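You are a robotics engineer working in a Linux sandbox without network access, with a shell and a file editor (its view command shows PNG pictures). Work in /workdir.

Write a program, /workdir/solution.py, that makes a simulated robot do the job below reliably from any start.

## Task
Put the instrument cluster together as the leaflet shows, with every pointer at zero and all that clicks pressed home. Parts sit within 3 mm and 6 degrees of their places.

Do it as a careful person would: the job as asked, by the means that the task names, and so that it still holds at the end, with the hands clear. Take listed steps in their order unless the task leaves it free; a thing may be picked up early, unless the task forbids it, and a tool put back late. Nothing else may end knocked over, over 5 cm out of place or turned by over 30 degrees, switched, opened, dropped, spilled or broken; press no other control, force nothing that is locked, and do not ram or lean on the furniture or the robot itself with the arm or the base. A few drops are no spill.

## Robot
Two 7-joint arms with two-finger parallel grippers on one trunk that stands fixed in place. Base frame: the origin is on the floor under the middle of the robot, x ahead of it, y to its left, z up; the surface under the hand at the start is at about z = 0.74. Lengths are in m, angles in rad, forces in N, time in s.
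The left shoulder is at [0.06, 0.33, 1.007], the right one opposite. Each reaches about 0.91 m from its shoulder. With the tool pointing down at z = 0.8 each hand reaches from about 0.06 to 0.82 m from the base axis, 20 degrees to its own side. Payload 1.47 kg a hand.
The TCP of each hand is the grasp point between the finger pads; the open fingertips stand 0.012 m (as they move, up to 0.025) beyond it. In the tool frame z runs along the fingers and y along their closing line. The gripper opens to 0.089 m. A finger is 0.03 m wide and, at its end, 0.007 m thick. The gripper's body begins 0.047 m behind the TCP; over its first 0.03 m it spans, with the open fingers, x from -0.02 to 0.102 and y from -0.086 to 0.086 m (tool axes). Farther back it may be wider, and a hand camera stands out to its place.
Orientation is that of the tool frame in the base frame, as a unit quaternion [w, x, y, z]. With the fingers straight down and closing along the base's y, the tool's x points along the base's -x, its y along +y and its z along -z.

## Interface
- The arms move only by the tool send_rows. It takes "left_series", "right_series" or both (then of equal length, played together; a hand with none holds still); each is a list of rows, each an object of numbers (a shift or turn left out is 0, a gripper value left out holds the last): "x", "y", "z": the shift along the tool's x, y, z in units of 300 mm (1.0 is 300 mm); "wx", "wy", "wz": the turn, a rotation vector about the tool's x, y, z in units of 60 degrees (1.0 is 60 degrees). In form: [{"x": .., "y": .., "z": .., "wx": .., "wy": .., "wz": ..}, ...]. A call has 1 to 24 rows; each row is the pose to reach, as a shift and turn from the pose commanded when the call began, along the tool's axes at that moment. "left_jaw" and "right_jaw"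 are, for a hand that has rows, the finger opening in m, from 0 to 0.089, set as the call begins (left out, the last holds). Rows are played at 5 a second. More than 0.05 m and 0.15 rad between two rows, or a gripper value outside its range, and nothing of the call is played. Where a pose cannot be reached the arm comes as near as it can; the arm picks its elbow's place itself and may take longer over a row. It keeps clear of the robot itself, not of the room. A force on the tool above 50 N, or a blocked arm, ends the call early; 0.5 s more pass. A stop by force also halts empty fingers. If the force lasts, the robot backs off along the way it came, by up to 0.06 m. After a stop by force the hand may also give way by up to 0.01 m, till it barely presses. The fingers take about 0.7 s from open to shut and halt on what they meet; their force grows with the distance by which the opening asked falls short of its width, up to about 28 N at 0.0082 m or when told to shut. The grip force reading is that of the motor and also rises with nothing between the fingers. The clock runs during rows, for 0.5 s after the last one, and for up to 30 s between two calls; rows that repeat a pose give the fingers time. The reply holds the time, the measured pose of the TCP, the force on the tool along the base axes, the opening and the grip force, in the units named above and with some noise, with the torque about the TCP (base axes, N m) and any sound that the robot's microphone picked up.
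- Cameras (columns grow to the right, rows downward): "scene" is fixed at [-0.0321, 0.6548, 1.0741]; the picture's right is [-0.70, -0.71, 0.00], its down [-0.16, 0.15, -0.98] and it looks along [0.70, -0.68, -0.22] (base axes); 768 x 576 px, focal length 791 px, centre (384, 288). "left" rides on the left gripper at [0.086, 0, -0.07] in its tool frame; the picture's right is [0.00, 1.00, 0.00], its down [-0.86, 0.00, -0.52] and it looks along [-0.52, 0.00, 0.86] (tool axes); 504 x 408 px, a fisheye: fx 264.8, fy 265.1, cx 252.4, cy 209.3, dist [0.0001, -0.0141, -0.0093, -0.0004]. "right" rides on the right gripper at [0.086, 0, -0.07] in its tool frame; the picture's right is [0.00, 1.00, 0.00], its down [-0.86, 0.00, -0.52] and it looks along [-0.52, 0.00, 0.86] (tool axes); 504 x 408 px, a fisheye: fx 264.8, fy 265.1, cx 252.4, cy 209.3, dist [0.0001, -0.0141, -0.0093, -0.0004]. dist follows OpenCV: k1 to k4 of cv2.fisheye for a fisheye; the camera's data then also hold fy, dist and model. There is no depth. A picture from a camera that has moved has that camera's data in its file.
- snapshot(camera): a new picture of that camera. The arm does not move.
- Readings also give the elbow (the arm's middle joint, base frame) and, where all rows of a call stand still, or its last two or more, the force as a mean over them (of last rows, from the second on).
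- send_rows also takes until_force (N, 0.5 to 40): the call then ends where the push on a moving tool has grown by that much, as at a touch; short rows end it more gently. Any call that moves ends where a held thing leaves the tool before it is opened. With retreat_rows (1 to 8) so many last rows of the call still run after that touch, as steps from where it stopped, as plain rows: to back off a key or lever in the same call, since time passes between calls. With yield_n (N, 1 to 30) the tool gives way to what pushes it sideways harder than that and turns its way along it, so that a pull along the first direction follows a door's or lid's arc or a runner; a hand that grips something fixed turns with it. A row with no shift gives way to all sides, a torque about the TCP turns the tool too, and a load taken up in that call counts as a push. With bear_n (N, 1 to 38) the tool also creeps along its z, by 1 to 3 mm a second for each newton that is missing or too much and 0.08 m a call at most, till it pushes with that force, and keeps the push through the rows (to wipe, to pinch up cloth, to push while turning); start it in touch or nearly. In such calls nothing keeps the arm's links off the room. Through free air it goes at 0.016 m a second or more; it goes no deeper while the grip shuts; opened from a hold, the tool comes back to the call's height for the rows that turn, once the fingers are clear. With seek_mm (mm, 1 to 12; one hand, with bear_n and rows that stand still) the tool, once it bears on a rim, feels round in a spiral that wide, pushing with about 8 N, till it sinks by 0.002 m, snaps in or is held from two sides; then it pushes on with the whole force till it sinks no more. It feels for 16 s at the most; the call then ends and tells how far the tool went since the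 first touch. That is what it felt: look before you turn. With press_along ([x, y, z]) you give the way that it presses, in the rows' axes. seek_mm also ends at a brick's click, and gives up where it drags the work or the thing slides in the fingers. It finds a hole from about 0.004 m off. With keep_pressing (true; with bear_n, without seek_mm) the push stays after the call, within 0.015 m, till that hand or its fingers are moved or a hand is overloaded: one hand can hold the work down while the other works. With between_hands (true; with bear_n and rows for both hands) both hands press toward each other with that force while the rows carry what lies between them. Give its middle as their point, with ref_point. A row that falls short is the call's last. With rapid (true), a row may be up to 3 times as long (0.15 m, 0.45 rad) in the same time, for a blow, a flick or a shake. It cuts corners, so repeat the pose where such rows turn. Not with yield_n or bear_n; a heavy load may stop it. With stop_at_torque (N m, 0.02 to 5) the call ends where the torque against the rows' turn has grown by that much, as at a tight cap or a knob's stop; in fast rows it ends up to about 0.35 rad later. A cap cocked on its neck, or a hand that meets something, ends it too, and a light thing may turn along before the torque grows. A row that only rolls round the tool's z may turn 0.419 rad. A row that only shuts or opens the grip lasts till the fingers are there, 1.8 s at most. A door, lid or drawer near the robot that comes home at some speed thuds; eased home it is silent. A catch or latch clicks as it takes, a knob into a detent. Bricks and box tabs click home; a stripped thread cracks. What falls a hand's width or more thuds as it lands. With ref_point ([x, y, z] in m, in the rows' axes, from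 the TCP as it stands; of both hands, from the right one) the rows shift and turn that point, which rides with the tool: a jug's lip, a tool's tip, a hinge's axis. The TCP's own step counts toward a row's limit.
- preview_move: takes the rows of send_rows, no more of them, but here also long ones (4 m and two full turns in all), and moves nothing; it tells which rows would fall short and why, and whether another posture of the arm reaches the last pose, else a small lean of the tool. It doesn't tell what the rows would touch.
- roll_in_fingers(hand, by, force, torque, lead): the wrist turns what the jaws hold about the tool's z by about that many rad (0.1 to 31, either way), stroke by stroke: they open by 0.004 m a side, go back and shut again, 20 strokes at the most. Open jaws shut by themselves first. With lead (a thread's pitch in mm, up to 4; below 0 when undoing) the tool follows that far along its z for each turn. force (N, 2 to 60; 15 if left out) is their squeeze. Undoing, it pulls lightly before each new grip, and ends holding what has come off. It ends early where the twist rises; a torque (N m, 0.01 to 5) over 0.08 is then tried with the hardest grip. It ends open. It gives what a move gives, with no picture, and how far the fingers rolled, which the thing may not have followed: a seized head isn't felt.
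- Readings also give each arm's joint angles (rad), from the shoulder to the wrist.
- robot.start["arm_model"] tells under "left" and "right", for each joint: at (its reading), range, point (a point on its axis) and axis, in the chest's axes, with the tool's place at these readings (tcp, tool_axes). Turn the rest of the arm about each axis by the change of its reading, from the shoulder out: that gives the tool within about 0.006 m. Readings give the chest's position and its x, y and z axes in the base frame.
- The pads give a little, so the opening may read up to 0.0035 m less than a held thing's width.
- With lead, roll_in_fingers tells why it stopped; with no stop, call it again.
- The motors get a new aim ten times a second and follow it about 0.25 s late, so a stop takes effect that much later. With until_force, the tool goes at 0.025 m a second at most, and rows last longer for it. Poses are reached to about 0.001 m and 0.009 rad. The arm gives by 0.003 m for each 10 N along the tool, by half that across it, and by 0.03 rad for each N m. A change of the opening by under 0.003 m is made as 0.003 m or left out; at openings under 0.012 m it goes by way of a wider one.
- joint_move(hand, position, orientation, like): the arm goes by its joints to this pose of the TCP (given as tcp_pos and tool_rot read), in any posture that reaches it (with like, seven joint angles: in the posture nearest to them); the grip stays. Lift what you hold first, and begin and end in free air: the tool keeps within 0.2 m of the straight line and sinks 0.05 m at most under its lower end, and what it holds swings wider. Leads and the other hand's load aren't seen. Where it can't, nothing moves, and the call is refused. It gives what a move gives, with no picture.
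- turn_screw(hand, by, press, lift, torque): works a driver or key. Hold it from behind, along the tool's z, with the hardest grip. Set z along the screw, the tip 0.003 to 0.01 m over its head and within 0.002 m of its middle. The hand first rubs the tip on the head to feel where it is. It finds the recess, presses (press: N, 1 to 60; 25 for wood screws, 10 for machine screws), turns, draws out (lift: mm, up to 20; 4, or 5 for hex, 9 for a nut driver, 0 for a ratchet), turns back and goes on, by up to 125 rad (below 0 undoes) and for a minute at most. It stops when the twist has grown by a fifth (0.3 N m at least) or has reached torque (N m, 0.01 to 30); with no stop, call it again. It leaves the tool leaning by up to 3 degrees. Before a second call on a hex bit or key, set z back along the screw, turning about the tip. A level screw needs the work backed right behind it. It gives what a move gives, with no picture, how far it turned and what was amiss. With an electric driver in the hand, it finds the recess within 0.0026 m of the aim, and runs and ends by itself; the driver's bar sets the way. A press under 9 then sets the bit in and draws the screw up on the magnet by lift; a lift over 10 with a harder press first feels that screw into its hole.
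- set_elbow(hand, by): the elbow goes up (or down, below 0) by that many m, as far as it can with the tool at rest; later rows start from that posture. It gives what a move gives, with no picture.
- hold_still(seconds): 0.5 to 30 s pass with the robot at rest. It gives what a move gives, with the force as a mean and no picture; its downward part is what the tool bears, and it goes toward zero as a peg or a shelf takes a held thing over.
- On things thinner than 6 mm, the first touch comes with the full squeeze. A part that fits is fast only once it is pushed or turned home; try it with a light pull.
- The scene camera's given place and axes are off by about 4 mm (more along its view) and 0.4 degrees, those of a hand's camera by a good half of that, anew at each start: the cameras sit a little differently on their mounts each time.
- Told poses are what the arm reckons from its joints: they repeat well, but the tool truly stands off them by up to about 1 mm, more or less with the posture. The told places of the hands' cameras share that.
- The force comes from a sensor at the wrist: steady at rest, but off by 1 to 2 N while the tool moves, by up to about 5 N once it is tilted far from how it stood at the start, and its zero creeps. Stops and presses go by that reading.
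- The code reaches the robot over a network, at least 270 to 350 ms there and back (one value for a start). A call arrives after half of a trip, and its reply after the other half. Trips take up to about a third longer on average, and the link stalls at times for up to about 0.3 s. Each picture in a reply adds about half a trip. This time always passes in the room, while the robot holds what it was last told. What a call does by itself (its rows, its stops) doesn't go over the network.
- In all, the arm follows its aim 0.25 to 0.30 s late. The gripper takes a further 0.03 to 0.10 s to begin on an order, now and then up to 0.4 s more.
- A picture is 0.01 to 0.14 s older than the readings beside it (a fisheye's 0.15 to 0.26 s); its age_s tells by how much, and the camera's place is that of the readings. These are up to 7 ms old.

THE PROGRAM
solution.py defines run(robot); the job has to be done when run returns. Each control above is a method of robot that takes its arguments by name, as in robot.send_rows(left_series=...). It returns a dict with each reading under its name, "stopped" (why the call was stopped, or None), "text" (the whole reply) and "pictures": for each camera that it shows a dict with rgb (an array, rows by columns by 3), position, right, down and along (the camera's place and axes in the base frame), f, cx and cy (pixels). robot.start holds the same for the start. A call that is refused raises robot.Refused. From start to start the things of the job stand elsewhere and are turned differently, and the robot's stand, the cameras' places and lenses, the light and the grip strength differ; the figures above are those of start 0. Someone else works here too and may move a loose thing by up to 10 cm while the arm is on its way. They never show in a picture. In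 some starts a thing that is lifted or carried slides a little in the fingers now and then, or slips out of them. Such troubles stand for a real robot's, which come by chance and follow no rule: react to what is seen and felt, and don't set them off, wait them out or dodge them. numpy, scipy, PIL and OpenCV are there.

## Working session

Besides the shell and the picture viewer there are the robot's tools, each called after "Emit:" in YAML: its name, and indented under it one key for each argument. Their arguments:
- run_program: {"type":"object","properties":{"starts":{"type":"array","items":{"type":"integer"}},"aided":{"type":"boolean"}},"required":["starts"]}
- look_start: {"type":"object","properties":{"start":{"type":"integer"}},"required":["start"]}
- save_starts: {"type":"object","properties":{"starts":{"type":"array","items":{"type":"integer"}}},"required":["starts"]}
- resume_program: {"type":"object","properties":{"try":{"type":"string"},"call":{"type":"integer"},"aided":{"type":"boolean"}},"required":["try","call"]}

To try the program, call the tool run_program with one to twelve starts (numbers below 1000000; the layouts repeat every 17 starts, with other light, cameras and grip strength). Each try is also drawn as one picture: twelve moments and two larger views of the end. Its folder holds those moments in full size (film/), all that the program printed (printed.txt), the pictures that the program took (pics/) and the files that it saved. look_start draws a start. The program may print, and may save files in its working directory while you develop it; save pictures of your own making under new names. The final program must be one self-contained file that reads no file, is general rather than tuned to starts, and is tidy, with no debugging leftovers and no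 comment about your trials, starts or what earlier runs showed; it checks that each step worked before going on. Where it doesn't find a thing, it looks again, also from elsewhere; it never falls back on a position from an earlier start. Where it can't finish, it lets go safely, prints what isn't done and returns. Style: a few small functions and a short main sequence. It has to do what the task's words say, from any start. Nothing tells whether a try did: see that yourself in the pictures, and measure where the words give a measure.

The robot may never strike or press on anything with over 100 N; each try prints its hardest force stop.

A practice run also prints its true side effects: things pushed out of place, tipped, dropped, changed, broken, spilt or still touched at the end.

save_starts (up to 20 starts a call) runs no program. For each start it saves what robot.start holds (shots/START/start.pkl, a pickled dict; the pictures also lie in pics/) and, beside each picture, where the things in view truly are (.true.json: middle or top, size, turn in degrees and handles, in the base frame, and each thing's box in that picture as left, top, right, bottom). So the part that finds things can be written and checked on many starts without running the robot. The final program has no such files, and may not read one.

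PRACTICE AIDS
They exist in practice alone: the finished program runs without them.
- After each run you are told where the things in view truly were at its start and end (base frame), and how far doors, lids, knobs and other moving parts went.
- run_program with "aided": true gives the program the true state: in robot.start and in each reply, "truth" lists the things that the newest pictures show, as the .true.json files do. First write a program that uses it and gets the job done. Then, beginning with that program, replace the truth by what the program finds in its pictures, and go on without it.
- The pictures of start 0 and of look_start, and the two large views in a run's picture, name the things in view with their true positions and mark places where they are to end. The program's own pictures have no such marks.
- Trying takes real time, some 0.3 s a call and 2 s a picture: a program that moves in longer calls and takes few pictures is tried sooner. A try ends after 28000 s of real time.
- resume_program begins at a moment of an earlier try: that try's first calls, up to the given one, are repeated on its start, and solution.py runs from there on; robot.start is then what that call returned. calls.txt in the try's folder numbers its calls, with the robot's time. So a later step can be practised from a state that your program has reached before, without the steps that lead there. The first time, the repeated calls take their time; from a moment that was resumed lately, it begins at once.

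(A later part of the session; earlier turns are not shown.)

```bash
cd /workdir && cat src/30_hand.py src/40_bench.py
```

```text
# ---------------------------------------------------------------- arms

CRUISE = 0.875


class Arm:
    """Forward and inverse kinematics from the robot's own arm model."""

    def __init__(self, start, side):
        model = start['arm_model'][side]
        self.chest = pose(start['chest position'], np.array(start['chest axes']).T)
        self.zero, self.limits = np.array(model['at']), np.array(model['range']).T
        self.points, self.axes = np.array(model['point']), unit(np.array(model['axis']))
        self.tool = pose(model['tcp'], Rotation.from_matrix(np.array(model['tool_axes']).T).as_matrix())
        self.shoulder = apply(self.chest, self.points[0])
        self.sense = 1 if side == 'left' else -1

    def forward(self, q):
        """The tool's pose and its Jacobian."""
        T, points, axes = self.chest, [], []
        for point, axis, angle in zip(self.points, self.axes, q - self.zero):
            points.append(apply(T, point))
            axes.append(T[:3, :3] @ axis)
            joint = spin(axis * angle)
            joint[:3, 3] = point - joint[:3, :3] @ point
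            T = T @ joint
        T = T @ self.tool
        return T, np.vstack([np.cross(axes, T[:3, 3] - points).T, np.transpose(axes)])

    def spare(self, T):
        """How much reach is left at this pose, in m."""
        to_shoulder = self.shoulder - apply(T, (0, 0, -0.247))
        along = to_shoulder @ T[:3, 2]
        return 0.648 - np.hypot(along, np.sqrt(max(to_shoulder @ to_shoulder - along ** 2, 0)) - 0.076)

    def posture(self, T):
        """Joint angles for a pose with the elbow up and clear of the joint limits, or None."""
        way = apply(T, (0, 0, -0.247)) - self.shoulder
        azimuth = np.arctan2(way[1], way[0])
        roll = (self.sense * (np.arctan2(-T[1, 0], -T[0, 0]) - azimuth)) % (2 * np.pi) - np.pi
        low, high = self.limits[0] + 0.25, self.limits[1] - 0.25
        for last in (roll, -roll, 0.0):
            q = np.array([-self.sense * azimuth, 0.4, 0.0, 1.9, 0.0, 0.9, np.clip(last, low[6], high[6])])
            for step in range(40):
                now, jacobian = self.forward(q)
                error = np.r_[T[:3, 3] - now[:3, 3], 0.3 * rotvec(T @ inv(now))]
                jacobian[3:] *= 0.3
                wish = np.where((q < low) | (q > high), 0.1, [0, 0, 1e-2, 0, 0, 0, 0]) * (step < 30)
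                goal = np.clip(q * [1, 1, 0, 1, 1, 1, 1], low, high)
                change = np.linalg.solve(jacobian.T @ jacobian + np.diag(wish ** 2 + 2e-4),
                                         jacobian.T @ error + wish ** 2 * (goal - q))
                q = q + change * min(1, 0.4 / (np.abs(change).max() + 1e-9))
            if np.linalg.norm(error) < 1e-3 and (q > low - 0.12).all() and (q < high + 0.12).all():
                return q
        return None


class Hand:
    """One arm with its gripper and camera; load is the part that it holds, and grip the tool's pose on that part."""

    def __init__(self, robot, side):
        self.robot, self.side, self.arm = robot, side, Arm(robot.start, side)
        self.mount, self.white, self.level, self.snaps = CAMERA, None, None, 0
        self.load, self.grip, self.held, self.origin = None, None, 0.0, None
        self.note(robot.start)
        self.aim = self.pose

    def note(self, reply):
        """Takes over the readings of a reply."""
        w, x, y, z = reply[self.side + '_tool_rot']
        self.pose = pose(reply[self.side + '_tcp_pos'], Rotation.from_quat([x, y, z, w]).as_matrix())
        self.force = np.array(reply[self.side + '_ft_force'])
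        self.joints = np.array(reply[self.side + '_joint angles'])
        self.width = reply[self.side + '_grip_width'] / MM
        self.snaps += (reply.get('heard') or '').count('snap')
        if self.load:
            self.load.pose = self.pose @ inv(self.grip)

    def rows(self, path):
        steps = [inv(self.aim) @ T for T in path]
        return [dict(zip(('x', 'y', 'z', 'wx', 'wy', 'wz'),
                         np.r_[step[:3, 3] / 0.3, rotvec(step) / (np.pi / 3)].tolist())) for step in steps]

    def path(self, goals, step):
        path = [self.aim]
        for goal in goals:
            start, (distance, angle) = path[-1], apart(path[-1], goal)
            count = max(1, int(np.ceil(max(distance / step, angle / 8))))
            path += [blend(start, goal, (k + 1) / count) for k in range(count)]
        return path[1:]

    def arrive(self, reply, goal):
        """Keeps track of the commanded pose and the load after a move; tells whether the goal was reached."""
        self.note(reply)
        self.aim = pose(self.pose[:3, 3], blend(goal, self.pose, 1 if apart(goal, self.pose)[1] > 0.7 else 0.3)[:3, :3])
        if self.load and self.width < self.held - 3:
            name, self.load = self.load.shape.name, None
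            raise Trouble(f'the {name} left the fingers')
        return not (reply['stopped'] or 'out of reach' in reply['text'])

    def move(self, *goals, jaw=None, step=40.0, rest=1, **options):
        """Goes straight through poses, by step mm a row, and rests at the last for some rows."""
        path = self.path(goals, step) + [goals[-1]] * rest
        if jaw is not None:
            options[self.side + '_jaw'] = float(np.clip(jaw * MM, 0, 0.089))
        for first in range(0, len(path), 24):
            rows = path[first:first + 24]
            reply = self.robot.send_rows(**{self.side + '_series': self.rows(rows)}, **options)
            if not self.arrive(reply, rows[-1]):
                return False
        return True

    def within_reach(self, T):
        """The pose, drawn toward the shoulder as far as is needed."""
        inward = unit((self.arm.shoulder - T[:3, 3]) * (1, 1, 0))
        return pose(inward * 1.1 * max(0.0, 0.012 - self.arm.spare(T))) @ T

    def raised(self, T):
        return self.within_reach(pose((0, 0, max(0.0, CRUISE - T[2, 3]))) @ T)

    def go(self, goal, jaw=None):
        """Goes through free air: up, across and down, and by the joints if the arm cannot follow."""
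        posture, over = self.arm.posture(goal), self.raised(goal)
        if posture is None:
            raise Trouble('a pose is out of reach')
        (distance, angle), roll = apart(self.aim, goal), self.arm.sense * (self.joints[6] - posture[6])
        way = sweep(self.raised(self.aim), over, roll) if distance > 100 or angle > 25 or abs(roll) > 2 else []
        if self.move(*way, goal, jaw=jaw):
            return
        note('joints', self.side, 0, self.pose)
        self.move(self.raised(self.aim))
        x, y, z, w = Rotation.from_matrix(over[:3, :3]).as_quat()
        self.arrive(self.robot.joint_move(hand=self.side, position=over[:3, 3].tolist(), orientation=[w, x, y, z],
                                          like=posture.tolist()), over)
        if not self.move(goal, jaw=jaw):
            raise Trouble('the arm did not get through')

    def lower(self, goal, start, end=0.0, force=2.0):
        """Comes along the tool's z from start mm before a pose to end mm beyond it, or to a touch.

        The two stops on the way take up the joints' play. Returns how far beyond the pose it got.
        """
        for z, step in ((-start - 3, 5), (-start, 3), (end, 2)):
            if not self.move(goal @ shift(z=z), step=step, until_force=force if z == end else 4):
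                break
        return (inv(goal) @ self.pose)[2, 3] / MM

    def press(self, force):
        """Pushes down, and a little toward the shoulder, since the arm gives way outward."""
        way = 0.4 * unit((self.arm.shoulder - self.aim[:3, 3]) * (1, 1, 0)) - (0, 0, 1)
        start, height = self.aim, self.pose[2, 3]
        self.move(pose(way * (force + 3) * MM) @ start, step=1.7, rest=0, until_force=force)
        self.move(pose((0, 0, self.pose[2, 3] - height)) @ start, step=5)

    def take(self, part, grip, width):
        """Shuts the fingers on a part and checks that they hold it; they centre it, but leave it as deep as it was."""
        x, _, z = (inv(part.pose @ grip) @ self.pose)[:3, 3] / MM
        opening = self.width
        self.move(self.aim, jaw=0)
        if not 0.88 * width - 1 < self.width < 1.1 * width + 1:
            self.move(self.aim, jaw=opening)
            self.move(self.within_reach(self.aim @ shift(z=-40)), step=15)
            raise Trouble(f'the fingers missed the {part.shape.name}')
        self.load, self.grip, self.held, self.origin = part, grip @ shift(x, 0, z), self.width, part.pose

    def release(self, back, wider=5.0):
        self.load = None
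        self.move(self.aim, jaw=self.width + wider)
        self.move(self.within_reach(self.aim @ shift(z=-back)), step=15)

    def look(self):
        reply = self.robot.snapshot(camera=self.side)
        self.snaps += (reply.get('heard') or '').count('snap')
        return View(reply['pictures'][self.side], self)

    def measure_load(self, view, spread):
        """Corrects the grip from a picture; the spread is given along the tool's axes."""
        T, share = locate([view], self.load.shape, view.tool @ inv(self.grip), along_axes(spread, inv(self.grip)))
        note('in hand', self.load.shape.name, share, inv(view.tool) @ T @ self.grip)
        self.load.pose, self.grip = T, inv(T) @ view.tool

    def lookout(self, x, y, z):
        """A pose from which the camera at this point looks down, the gripper being on the robot's side of it."""
        return self.within_reach(hand_at((x, y, z), 180, -20) @ shift(-86, 0, 70))


# ---------------------------------------------------------------- the bench

Plan = namedtuple('Plan', 'hand grip width opening cost')
KIT = {CIRCUIT: 1, DIAL: 1, HOOD: 1, LENS: 1, LAMP: 4, LONG: 2, SHORT: 2, BUTTON: 1, DISPLAY: 1}


class Bench:
    """The two hands and what is known of the things before them."""

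    def __init__(self, robot):
        self.left, self.right = self.hands = Hand(robot, 'left'), Hand(robot, 'right')
        self.fixed, self.loose, self.phantoms, self.views, self.level = [], [], [], [], 0.748

    def things(self, *but):
        return [part for part in self.fixed + self.loose if part not in but]

    def fitted(self, shape):
        return [part for part in self.fixed if part.shape is shape]

    def fix(self, part):
        self.loose.remove(part)
        self.fixed.append(part)

    def use(self, hand):
        """Parks the other hand at its side."""
        other = self.right if hand is self.left else self.left
        if other.arm.sense * other.aim[1, 3] < 0.44 or other.aim[2, 3] < CRUISE - MM:
            other.go(other.lookout(0.45, 0.5 * other.arm.sense, 1.04))
        return hand

    def clear(self, T):
        """The tool pose, pushed back from the leaflet as far as is needed."""
        for leaflet in self.fitted(LEAFLET):
            x, y, _ = apply(inv(leaflet.pose) @ T, gripper_shape(60).hull).T
            T = pose(-leaflet.pose[:3, 1] * (y[np.abs(x) < 0.25] + 0.015).max(initial=0)) @ T
        return T

    def drop(self, points, things):
        """The points moved up or down to the surface of the table or of the things on it."""
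        centre = points.reshape(-1, 3).mean(0)
        reach, eye = np.linalg.norm((points - centre)[..., :2], axis=-1).max(), np.array([*centre[:2], 50.0])
        heights, rays = np.full(points.shape[:-1], self.level - 8 * MM), unit(points - eye)
        for part in things:
            if np.linalg.norm((part.middle - centre)[:2]) < reach + part.shape.radius:
                depth = part.shape.cast(apply(inv(part.pose), eye), rays @ part.pose[:3, :3])[0]
                heights = np.maximum(heights, eye[2] + depth * rays[..., 2])
        return np.concatenate([points[..., :2], heights[..., None]], -1)

    def candidates(self, view, shape, others, area):
        """Score and rough pose of what looks like a shape, on the kit board and table or in an area (centre, mm)."""
        eye = view.camera[:3, 3]
        centre, reach = area or ([*(eye + 0.2 * view.camera[:3, 2])[:2], self.level], 400 if shape.big else 240)
        for score, T, point in sightings(view, shape, centre[2], centre, reach, others):
            if not (area or shape.big):
                under = (T[:3, 3] if tilt(T) < 30 else point) + grid(*[np.array([-2.0, 0, 2])] * 2)
                rise = np.median(self.drop(under, self.fitted(BOARD))[..., 2]) - self.level
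                T = pose((point - eye) / (point - eye)[2] * rise) @ T
            if T[0, 3] > 0.24:
                yield score * min(1.0, 0.8 + 0.05 * view.closeness(point)), Part(shape, T)

    def search(self, views, shape, but=None, area=None):
        """The parts of this shape that the pictures show and that are not known yet, best first."""
        others, tried, found, parts = self.things(but), [], [], []
        known = [part for part in others if not (part.shape.big or shape.big)]
        for score, rough in sorted((item for view in views for item in self.candidates(view, shape, others, area)),
                                   key=lambda item: -item[0]):
            if len(tried) < 12 and not any(rough.overlaps(part, 0.4) and rough.upright == part.upright for part in tried):
                tried.append(rough)
                nearest = sorted(views, key=lambda view: -view.closeness(rough.middle, others))[:3]
                T, quality = settle(nearest, shape, rough.pose, others)
                doubt = sum(part.shape is shape and rough.overlaps(part, 0.5) for part in self.phantoms)
                found.append((np.sqrt(score * quality) - 0.05 * doubt, Part(shape, T)))
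        for merit, part in sorted(found, key=lambda item: -item[0]):
            if merit > 0.44 and not any(part.overlaps(other, 0.8) for other in parts + known):
                note('found', shape.name, merit, part.pose)
                parts.append(part)
        return parts

    def survey(self, thorough):
        """Looks over the bench and lists the loose parts anew; if thorough, from more places and on the plates too."""
        x, y, _ = self.fitted(HOUSING)[0].middle
        places = {self.right: [(0.45, -0.4), (0.68, -0.4)],
                  self.left: [(x + i, y + j) for i, j in ((-0.03, 0.36), (0.1, 0.36), (0.23, 0.36), (0.2, 0.11), (-0.03, 0.11))]}
        if thorough:
            places[self.right] += [(x + 0.2, y - 0.12), (x + 0.03, y - 0.05), (x - 0.08, y - 0.12)]
            places[self.left] += [(x + 0.04, y + 0.02), (x - 0.1, y + 0.25), (x + 0.05, y + 0.5)]
        self.views, self.loose = [], []
        for hand, points in places.items():
            self.use(hand)
            for point in points:
                hand.go(hand.lookout(*point, 0.99 if hand is self.left else 1.04), jaw=89)
                self.views.append(hand.look())
        self.take_stock(thorough)

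    def take_stock(self, thorough):
        if not self.fitted(LEAFLET):
            self.find_leaflet()
        for shape, count in KIT.items():
            plates = [(part.pose[:3, 3], 150) for part in self.things() if part.shape in (CIRCUIT, DIAL)]
            for area in [None] + plates * thorough:
                missing = count - sum(part.shape is shape for part in self.things())
                self.loose += self.search(self.views, shape, area=area)[:missing] if missing else []

    def find_leaflet(self):
        """Finds the foot of the leaflet, and along it the stretch where there is paper."""
        housing, steps = self.fitted(HOUSING)[0].pose, np.arange(-450, 450, 5.0)
        feet = [(score, T) for view in self.views
                for score, T, _ in sightings(view, FOOT, self.level, apply(housing, (0, 0.3, 0)), 400)
                if (inv(housing) @ T)[1, 3] > 0.22 and abs(heading(inv(housing) @ T)) < 45]
        if feet:
            T = max(feet, key=lambda foot: foot[0])[1] @ turn(x=-35)
            margin = apply(T @ shift(z=14), grid(steps, np.zeros(1)))
            paper = sum(view.seen(WHITE, margin) - view.seen(MINT, margin) for view in self.views)[0]
            self.fixed.append(Part(LEAFLET, T @ shift(steps[np.convolve(paper, np.ones(85), 'same').argmax()])))
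            note('found', 'leaflet', 0, self.fixed[-1].pose)

    def look_around(self, hand, tool):
        """Two pictures of the place where a tool pose works."""
        views = []
        for side in (-40, 40):
            self.use(hand).go(hand.within_reach(self.clear(shift(z=72) @ tool @ shift(-70, side))), jaw=60)
            views.append(hand.look())
        return views

    def inspect(self, views, part):
        """Measures a loose part anew, and finds it again if it has been moved; a small one is set on what bears it."""
        shape, others = part.shape, self.things(part)
        T, quality = settle(views, shape, part.pose, others, sure=True)
        note('inspect', shape.name, quality, T)
        if quality < (0.42 if shape is LENS else 0.52):
            found = self.search(views, shape, part)
            if not found:
                self.phantoms.append(part)
                raise Trouble(f'the {shape.name} is no longer there')
            T = settle(views, shape, found[0].pose, others, sure=True)[0]
        part.pose = T
        ground = self.drop(part.middle + grid(*[np.arange(-4, 5, 2.0)] * 2), others)[..., 2].ravel()
        gap = min(ground + views[0].hand.level - self.level - apply(T, shape.hull)[:, 2].min(), key=abs)
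        if abs(gap) < 4 * MM and not shape.big:
            part.pose = settle(views, shape, pose((0, 0, gap)) @ T, others)[0]

    def best(self, part, plans, place=None):
        """The plan that is in reach at the part and at its place, keeps the gripper clear and costs least, or None."""
        steps = np.arange(-140, 140, 1.5)
        points = self.drop(apply(part.pose, plans[0].grip[:3, 3]) + grid(steps, steps), self.things(part))
        points = points[points[..., 2] > apply(part.pose, part.shape.hull)[:, 2].min() + 3 * MM]
        chosen, least = None, np.inf
        for plan in sorted(plans, key=lambda plan: plan.cost):
            goals = [T @ plan.grip for T in (part.pose, place) if T is not None]
            if plan.cost + 1.25 < least and all(plan.hand.arm.spare(shift(z=z) @ goal) > 0.008
                                                for goal in goals for z in (0, 25)):
                gap = gripper_shape(plan.opening).gap(apply(inv(goals[0]), points))
                cost = plan.cost + 10 / np.clip(gap, 0.1, 8)
                if gap > 1 and cost < least and all(plan.hand.arm.posture(goal) is not None for goal in goals):
                    chosen, least = plan, cost
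        note('plan', chosen and chosen.hand.side, least, part.pose @ (chosen or plans[0]).grip)
        return chosen

    def room(self, part, wish):
        """Points on bare, flat ground with room for the fingers, those near a wish first."""
        steps = np.arange(-500, 500, 5.0)
        points = self.drop(self.fitted(BOARD)[0].middle + grid(steps, steps), self.things(part))
        bare = np.max([view.seen(BLUE, points) + view.seen(MINT, points) for view in self.views], 0) > 0.3
        points = points[sum(cv2.erode((bare & (np.abs(points[..., 2] - height) < MM)).astype(np.uint8), np.ones((18, 18)))
                            for height in (self.level, self.level - 8 * MM)) > 0]
        return points[np.argsort(np.linalg.norm(points - wish, axis=1))][:280:7]
```

```bash
cd /workdir && cat src/50_handling.py src/55_lens.py
```

```text
# ---------------------------------------------------------------- handling parts

ROUGH = 50
SLIDE = (3, 1, 2, 1, 3, 1)


def grips(hands, width, frame, depth, yaws, leans=(0,), offsets=(0,), cost=0.0, play=7.0):
    """Plans for pinching a part at the origin of a level frame on it; a leaning finger holds it near its low corner."""
    return [Plan(hand, frame @ pinch(width, depth, yaw, offset, lean), width, width + play,
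                 cost + 2 * rank + 0.3 * abs(lean) + 0.1 * abs(offset))
            for rank, hand in enumerate(hands) for yaw in yaws for lean in leans
            for offset in (offsets if lean == 0 else [np.sign(lean) * 10])]


def pick(bench, part, plans_for, place=None):
    """Looks at a part from near by, takes it by the best of the plans and lifts it; returns the hand and the plan."""
    plan = bench.best(part, plans_for(bench, part), place)
    for _ in range(6):
        hand = (plan or plans_for(bench, part)[0]).hand
        above = part.pose @ plan.grip if plan else hand_at(part.middle + (0, 0, 0.025), 180)
        bench.inspect(bench.look_around(hand, above), part)
        plan = bench.best(part, plans_for(bench, part), place)
        if plan is None:
            raise Blocked(f'the {part.shape.name} cannot be reached')
        if plan.hand is not hand:
            continue
        hand.go(hand.within_reach(part.pose @ plan.grip @ shift(z=-28)), jaw=plan.opening)
        if not still_there(bench, hand.look(), part):
            continue
        if hand.lower(part.pose @ plan.grip, 14, force=4) < -2:
            hand.move(hand.within_reach(hand.aim @ shift(z=-40)))
            raise Trouble(f'the fingers met something at the {part.shape.name}')
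        hand.take(part, plan.grip, plan.width)
        hand.move(hand.within_reach(shift(z=20) @ hand.aim), step=8, rest=0)
        return hand, plan
    raise Trouble(f'the {part.shape.name} does not keep its place')


def still_there(bench, view, part):
    """Checks a part's pose in a last picture and corrects it a little."""
    spread = along_axes((1, 1, 0.2, FIXED, FIXED, 2), part.pose)
    T, share = locate([view], part.shape, part.pose, spread, WIDE, bench.things(part))
    quality = (share + resemblance([view], part.shape, T, bench.things(part))) / 2
    note('still', part.shape.name, quality, inv(part.pose) @ T)
    if quality > 0.42 and apart(T, part.pose)[0] < 3:
        part.pose = T
        return True
    return False


def lay(hand, place):
    """Lays the load down at a pose, by touch."""
    hand.go(shift(z=14) @ place @ hand.grip)
    hand.move(shift(z=-5) @ place @ hand.grip, step=2.5, until_force=2)
    hand.release(50, 8)


def set_down(bench, hand):
    """Lays a small load on a free spot, turned so that it is easy to take again, and a big one where it came from."""
    part = hand.load
    spots = [] if part.shape.big else bench.room(part, bench.fitted(HOUSING)[0].middle + (0, 0.3 * hand.arm.sense, 0))
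    for spot in spots:
        for direction in (-45, 0, -90, 45, 90):
            T = turn(z=direction - np.degrees(np.arctan2(part.pose[1, 2], part.pose[0, 2]))) @ part.pose
            T = pose(spot - [*apply(T, part.shape.middle)[:2], apply(T, part.shape.hull)[:, 2].min()]) @ T
            if hand.arm.spare(T @ hand.grip) > 0.03 and hand.arm.posture(T @ hand.grip) is not None:
                return lay(hand, T)
    lay(hand, hand.origin)


def lying_frame(part):
    """A level frame on a part that lies on its side, with the part's top toward -y."""
    return turn(z=180 * (part.pose[2, 1] < 0)) @ turn(x=-90)


def lamp_grips(bench, part):
    """A lying lamp is taken by its plug, ready for the other hand; where that fails, anyhow, to lay it elsewhere."""
    if part.upright:
        return grips(bench.hands, 11.5, shift(z=6), 4.5, range(0, 360, 15), (0, -10, -20))
    flat = lying_frame(part)
    plans = grips([bench.left], 6.5, flat, 4.0, [90], offsets=[16.8], play=9)
    corners = np.array([(s * r, y) for r, y in ((3.25, 9), (5.7, 4.5), (5.7, -4.5), (2.5, -9.3)) for s in (-1, 1)])
    square = heading(bench.fitted(HOUSING)[0].pose) - heading(part.pose @ flat)
    for yaw in [0, 90, 180, 270, *(square + np.arange(0, 360, 10))]:
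        x, y = (corners @ turn(z=yaw)[:2, :2]).T
        first, last = y < y.min() + 0.3, y > y.max() - 0.3
        askew = abs(x[first].mean() - x[last].mean())
        centre = turn(z=yaw) @ shift((x[first].mean() + x[last].mean()) / 2, (y.min() + y.max()) / 2)
        margin = 12 - askew / 2 - 2 * (askew < 0.1)
        plans += grips(bench.hands, np.ptp(y), shift(z=4.5) @ flat @ centre, 4.3, [0], (0, -15, 15, -25, 25, -35, 35),
                       (0, -margin, margin), ROUGH + np.ptp(y) / 2 + 25 * askew / np.ptp(y))
    return plans


def display_grips(bench, part):
    """A lying display is taken by the lower part of its ends, ready for the other hand."""
    if part.upright:
        return display_top_grips(bench.hands, part)
    flat, leans = lying_frame(part), (0, -15, 15, -25, 25)
    return (grips([bench.left], 34, flat, 5.5, [90], offsets=[9.5])
            + grips(bench.hands, 34, shift(z=7.5) @ flat, 2, (90, 270), leans, (0, -10, 10), ROUGH)
            + grips(bench.hands, 19.5, shift(z=5.25) @ flat, 3, (0, 180), leans, (0, -12, 12), ROUGH + 4))


def display_top_grips(hands, part):
    """The fingers stand a little to the rear, clear of the housing's wall."""
    return grips(hands, 34, shift(0, 5, 12), 4.5, (90, 270))


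def hand_over(bench, part):
    """Passes a part from the left hand, which holds its foot, to the right one, which takes it from above."""
    left, right = bench.hands
    meeting = bench.fitted(HOUSING)[0].middle * (1, 1, 0) + (0.03, 0.165, bench.level + 0.1)
    left.go(hand_at(meeting, 90, -60) @ pose(-inv(left.grip)[:3, 3]))
    plans = display_top_grips([right], part) if part.shape is DISPLAY else grips([right], 11.5, shift(z=6), 4.5, (90, 270))
    plan, views = min(plans, key=lambda plan: (part.pose @ plan.grip)[1, 0]), []
    for side in (-35, 35):
        right.go(part.pose @ plan.grip @ shift(0, side, -42), jaw=plan.opening)
        views.append(right.look())
    holder = [Part(gripper_shape(left.width), left.pose)]
    T, share = locate(views, part.shape, part.pose, (2, 2, 2, *[part.shape.tips] * 3), WIDE, holder)
    note('hand-over', part.shape.name, share, inv(part.pose) @ T)
    if part.shape is DISPLAY and resemblance(views, DISPLAY, T @ turn(z=180), holder) > resemblance(views, DISPLAY, T, holder):
        T = T @ turn(z=180)
        plan = min(plans, key=lambda plan: (T @ plan.grip)[1, 0])
    part.pose = T
    right.move(T @ plan.grip @ shift(z=-24))
    if right.lower(T @ plan.grip, 8, force=3) < -3:
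        right.move(T @ plan.grip @ shift(z=-50))
        raise Trouble('the hands did not meet')
    right.take(part, plan.grip, plan.width)
    left.release(60, 9)
    return bench.use(right)


def take_upright(bench, shape, plans_for, place):
    """Takes a lamp or the display so that it hangs upright in a hand."""
    part = find(bench, shape)
    for _ in range(4):
        hand, plan = pick(bench, part, plans_for, place if part.upright else None)
        if part.upright:
            return hand
        if plan.cost < ROUGH:
            return hand_over(bench, part)
        set_down(bench, hand)
    raise Trouble(f'the {shape.name} could not be stood up')


def sound(hand, home, rim, view):
    """A touch beside the hole, rim mm over the load's place, tells how deep it is in the fingers.

    The picture leaves that open: it only tells the line of sight on which the load lies.
    """
    error = hand.lower(home @ shift(z=rim) @ hand.grip @ shift(y=4), 3, 4, 1.5)
    sight = apply(inv(view.camera) @ view.tool @ inv(hand.grip), hand.load.shape.middle) @ hand.mount[:3, :3].T
    note('touch', hand.load.shape.name, error, hand.pose)
    hand.grip = hand.grip @ shift(*(sight / sight[2] * error))


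def feel_in(hand, home, rim, inside, play=0.4):
    """Lowers the load from rim mm over its place till it is less than inside mm over it.

    Where it stands up earlier, the likeliest spot that is left is tried next; play is the room that it has, in mm.
    """
    snaps, spots = hand.snaps, grid(*[np.arange(-3, 3.01, 0.1)] * 2)
    chance = (1 + (spots ** 2).sum(2) / MM ** 2) ** -3
    for _ in range(24):
        spot = spots.reshape(-1, 3)[cv2.GaussianBlur(chance, (0, 0), 7.5 * play).argmax()]
        rim = -hand.lower(home @ pose(spot) @ hand.grip, rim + 1.5, 3)
        tried = (inv(home) @ hand.load.pose)[:3, 3] * (1, 1, 0)
        note('over', '', rim, inv(home) @ hand.load.pose)
        if rim < inside or hand.snaps > snaps:
            return
        chance *= 1 - 0.85 * np.exp(-((spots - tried) ** 2).sum(2) / (1.25 * play * MM) ** 2)
        if hand.load.shape.big:
            hand.measure_load(hand.look(), SLIDE)
    raise Trouble(f'the {hand.load.shape.name} did not go in')


def touch(hand, top, opening=0):
    """Feels with the fingertips for a surface at this tool pose; returns how much higher it is (mm)."""
    hand.go(top @ shift(z=-16), jaw=opening)
    height = -hand.lower(top, 9, 5)
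    note('top', '', height, top)
    return height


def press_home(hand, snaps):
    """Presses from a touch, harder if need be, until so many clicks have been heard in all; tells whether they were."""
    for force in (22, 32):
        if hand.snaps < snaps:
            hand.press(force)
    hand.move(hand.aim @ shift(z=-40))
    return hand.snaps >= snaps


def click_home(hand, point, opening, snaps):
    """Presses a small part that stands loose on its place, and whose top is to end at a point, till it clicks."""
    if hand.snaps < snaps and not (-2 < touch(hand, tips_on(hand.aim, point, opening), opening) < 3.5
                                   and press_home(hand, snaps)):
        raise Trouble('there was no click')


def tips_on(tool, point, opening):
    """The tool pose that is turned like this one and has its fingertips on a point."""
    return pose(point, tool[:3, :3]) @ shift(z=-tip_length(opening))


def remeasure(bench, views, part, hidden_by=()):
    """Measures a part of the cluster as the hand that is to work on it sees it."""
    others = [other for other in bench.fixed if other is not part and other.shape not in (BOARD, LENS)] + [*hidden_by]
    T, share = locate(views, part.shape, part.pose, (2, 2, 1, FIXED, FIXED, 1), WIDE, others)
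    note('remeasure', part.shape.name, share, inv(part.pose) @ T)
    if share < 0.35:
        raise Trouble(f'the {part.shape.name} is not where it was')
    part.pose = T
    return T


def find(bench, shape):
    """A loose part of this shape; looks again and from elsewhere, and at last under the dial plate."""
    for stage in range(4):
        parts = [part for part in bench.loose if part.shape is shape]
        if parts:
            return parts[0]
        if stage == 2:
            shift_dial(bench)
        if stage < 3:
            bench.survey(thorough=stage > 0)
    raise Trouble(f'no {shape.name} is to be seen')


def dial_grips(bench, part):
    block, leans = shift(0, 36, 6), (0, -10, 10, -20, 20)
    return (grips(bench.hands, 28, block, 4, (90, 270), leans, (0, -5, 5), play=12)
            + grips(bench.hands, 14, block, 3, (0, 180), leans, cost=5, play=10))


def shift_dial(bench):
    """Moves the dial plate to where the circuit board lay."""
    for part in [part for part in bench.loose if part.shape is DIAL]:
        place = bench.fitted(HOUSING)[0].pose @ shift(0, 150, -11) @ turn(z=180)
        if abs(heading(inv(place) @ part.pose)) > 100:
            place = place @ turn(z=180)
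        lay(pick(bench, part, dial_grips, place)[0], place)


# ---------------------------------------------------------------- the lens

CORNERS = (shift(-134, -58), shift(134, 58))
DIAGONAL = unit(np.array([134.0, 58, 0]))


class Cradle:
    """The lens is wider than the fingers open: each hand cradles one of two opposite corners between its fingers."""

    def __init__(self, bench, places):
        self.hands, tips = bench.hands, tip_length(24)
        left = [turn(z=45) @ shift(12, 0, -depth) @ turn(y=-lean) @ DOWN @ turn(z=180) @ shift(-15, 0, 0.9 - tips)
                for lean, depth in ((20, 5), (26, 4.5), (31, 3))]
        right = [turn(z=225) @ shift(12) @ turn(y=lean) @ DOWN @ shift(15, 0, 8 - tips) for lean in (0, 9, 18)]
        self.holds = []
        for hand, corner, holds in zip(self.hands, CORNERS, (left, right)):
            self.holds += [hold for hold in holds if min(hand.arm.spare(T @ corner @ hold) for T in places) > 0.004][:1]
        if len(self.holds) < 2:
            raise Trouble('the lens is out of reach')

    def around(self, lens, x, y):
        """The tool poses that stand this far (mm) outside the corners of a lens."""
        return [lens @ corner @ shift(sign * x, sign * y) @ hold
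                for corner, sign, hold in zip(CORNERS, (-1, 1), self.holds)]

    def move(self, stations, step, **options):
        """Moves both hands together through pairs of poses; tells whether they got there."""
        path = [[hand.aim for hand in self.hands]]
        for goals in stations:
            starts = path[-1]
            count = int(max(apart(start, goal)[0] for start, goal in zip(starts, goals)) / step) + 1
            path += [[blend(start, goal, (k + 1) / count) for start, goal in zip(starts, goals)] for k in range(count)]
        path = path[1:] + path[-1:]
        for first in range(0, len(path), 24):
            paths = list(zip(*path[first:first + 24]))
            reply = self.hands[0].robot.send_rows(**{hand.side + '_series': hand.rows(rows)
                                                     for hand, rows in zip(self.hands, paths)}, **options)
            if not all([hand.arrive(reply, rows[-1]) for hand, rows in zip(self.hands, paths)]):
                return False
        return True

    def held(self):
        """The pose of the lens between the hands, and how far they stand outside its corners (mm)."""
        return between(*(hand.pose @ inv(hold) for hand, hold in zip(self.hands, self.holds)))

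    def squeeze(self):
        return (self.hands[1].force - self.hands[0].force) @ self.held()[0][:3, :3] @ DIAGONAL / 2

    def take(self, lens):
        """Lays the fingers against the long sides first, which turns the lens a little, and then against its ends."""
        turned = lens @ turn(z=-1.8)
        if not self.move([self.around(lens, 7, 7)], 5, until_force=4):
            raise Trouble('the fingers met something at the lens')
        self.move([self.around(turned, 5, 0)], 1.5, until_force=4)
        self.move([self.around(turned, -5, 0)], 0.7, until_force=2)
        for _ in range(2):
            self.carry(self.held()[0], 1)

    def carry(self, goal, step, **options):
        """Carries the lens in short stretches, and keeps the squeeze at about 5 N."""
        for stretches in range(int(apart(self.held()[0], goal)[0] / 60) + 1, 0, -1):
            (lens, gap), squeeze = self.held(), self.squeeze()
            note('carry', '%.1f' % gap, squeeze, lens)
            if gap < -5:
                raise Trouble('the lens is not between the hands')
            gap += np.clip((squeeze - 5) / 3, -1, 1)
            self.move([self.around(blend(lens, goal, 1 / stretches), *gap * DIAGONAL[:2])], step, **options)

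    def shake(self, lens, radius):
        """Pushes the lens, which lies loose on the hood, round in a circle so that it drops over the hood's edge."""
        circle = [lens @ shift(radius * np.cos(a), radius * np.sin(a)) for a in np.radians(range(0, 541, 45))]
        self.move([self.around(lens, 7, 7)], 4, until_force=6)
        self.move([self.around(T, 1.5, 1.5) for T in (lens, *circle, lens)], 1.7, until_force=8)

    def leave(self):
        lens = self.held()[0]
        self.move([self.around(lens, 8, 8), self.around(lens, 8, 8), self.around(shift(z=55) @ lens, 8, 8)], 6)

    def come(self, lens):
        for hand, goal in zip(self.hands[::-1], self.around(shift(z=30) @ lens, 7, 7)[::-1]):
            hand.go(goal, jaw=24)


def between(a, b):
    """The pose of a lens with its cradled corners at two poses, and how far these lie outside them (mm)."""
    way = (b - a)[:3, 3]
    yaw = np.degrees(np.arctan2(way[1], way[0]) - np.arctan2(DIAGONAL[1], DIAGONAL[0]))
    return pose((a + b)[:3, 3] / 2) @ turn(z=yaw), np.linalg.norm(way) / 2 / MM - np.hypot(134, 58)


def lens_place(bench):
    """Where the lens belongs, each hand measuring the hood for its own corner."""
    hood, corners = bench.fitted(HOOD)[0], []
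    for hand, corner in zip(bench.hands, CORNERS):
        views = bench.look_around(hand, hood.pose @ shift(-50 * hand.arm.sense) @ hand_at((0, 0, 0.03), 270))
        corners.append(remeasure(bench, views, hood) @ shift(z=2) @ corner)
    return between(*corners)[0]


def lay_lens(bench):
    lens, home = find(bench, LENS), lens_place(bench)
    bench.inspect(bench.look_around(bench.right, lens.pose @ hand_at((0.04, 0, 0.02), 270)), lens)
    cradle = Cradle(bench, [lens.pose, home])
    cradle.come(lens.pose)
    if not still_there(bench, bench.right.look(), lens):
        raise Trouble('the lens has been moved')
    cradle.take(lens.pose)
    start = cradle.held()[0]
    for goal, step in ((shift(z=15) @ start, 3), (pose((0, 0, (home - start)[2, 3] + 25 * MM)) @ start, 8),
                       (home @ shift(z=25), 12), (home @ shift(z=18), 3), (home @ shift(z=14), 2)):
        cradle.carry(goal, step)
    cradle.carry(home @ shift(z=-1), 1.5, until_force=2)
    note('lens', 'down', 0, inv(home) @ cradle.held()[0])
    if (cradle.held()[0] - home)[2, 3] > 4.5 * MM:
        cradle.shake(home @ shift(z=8), 4)
    cradle.leave()
    lens.pose = home
    bench.fix(lens)


def click_lens(bench):
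    """Presses the lens home once it is felt to have dropped onto its catches."""
    lens, right = bench.fitted(LENS)[0].pose, bench.right
    tool = lens @ hand_at((0, 0, 0), 270)
    for radius in (4.5, 6, 7):
        if touch(bench.use(right), tips_on(tool, lens[:3, 3], 0)) < 4.3:
            break
        right.move(right.aim @ shift(z=-40))
        cradle = Cradle(bench, [lens])
        cradle.come(lens @ shift(z=8))
        cradle.shake(lens @ shift(z=8), radius)
        cradle.leave()
    else:
        raise Trouble('the lens does not drop over the hood')
    snaps = right.snaps + 2
    for x in (-100, 100, None):
        if press_home(right, snaps):
            return
        if x is not None:
            touch(right, tips_on(tool, apply(lens, (x * MM, 0, 0)), 0))
    raise Trouble('the lens did not click twice')
```

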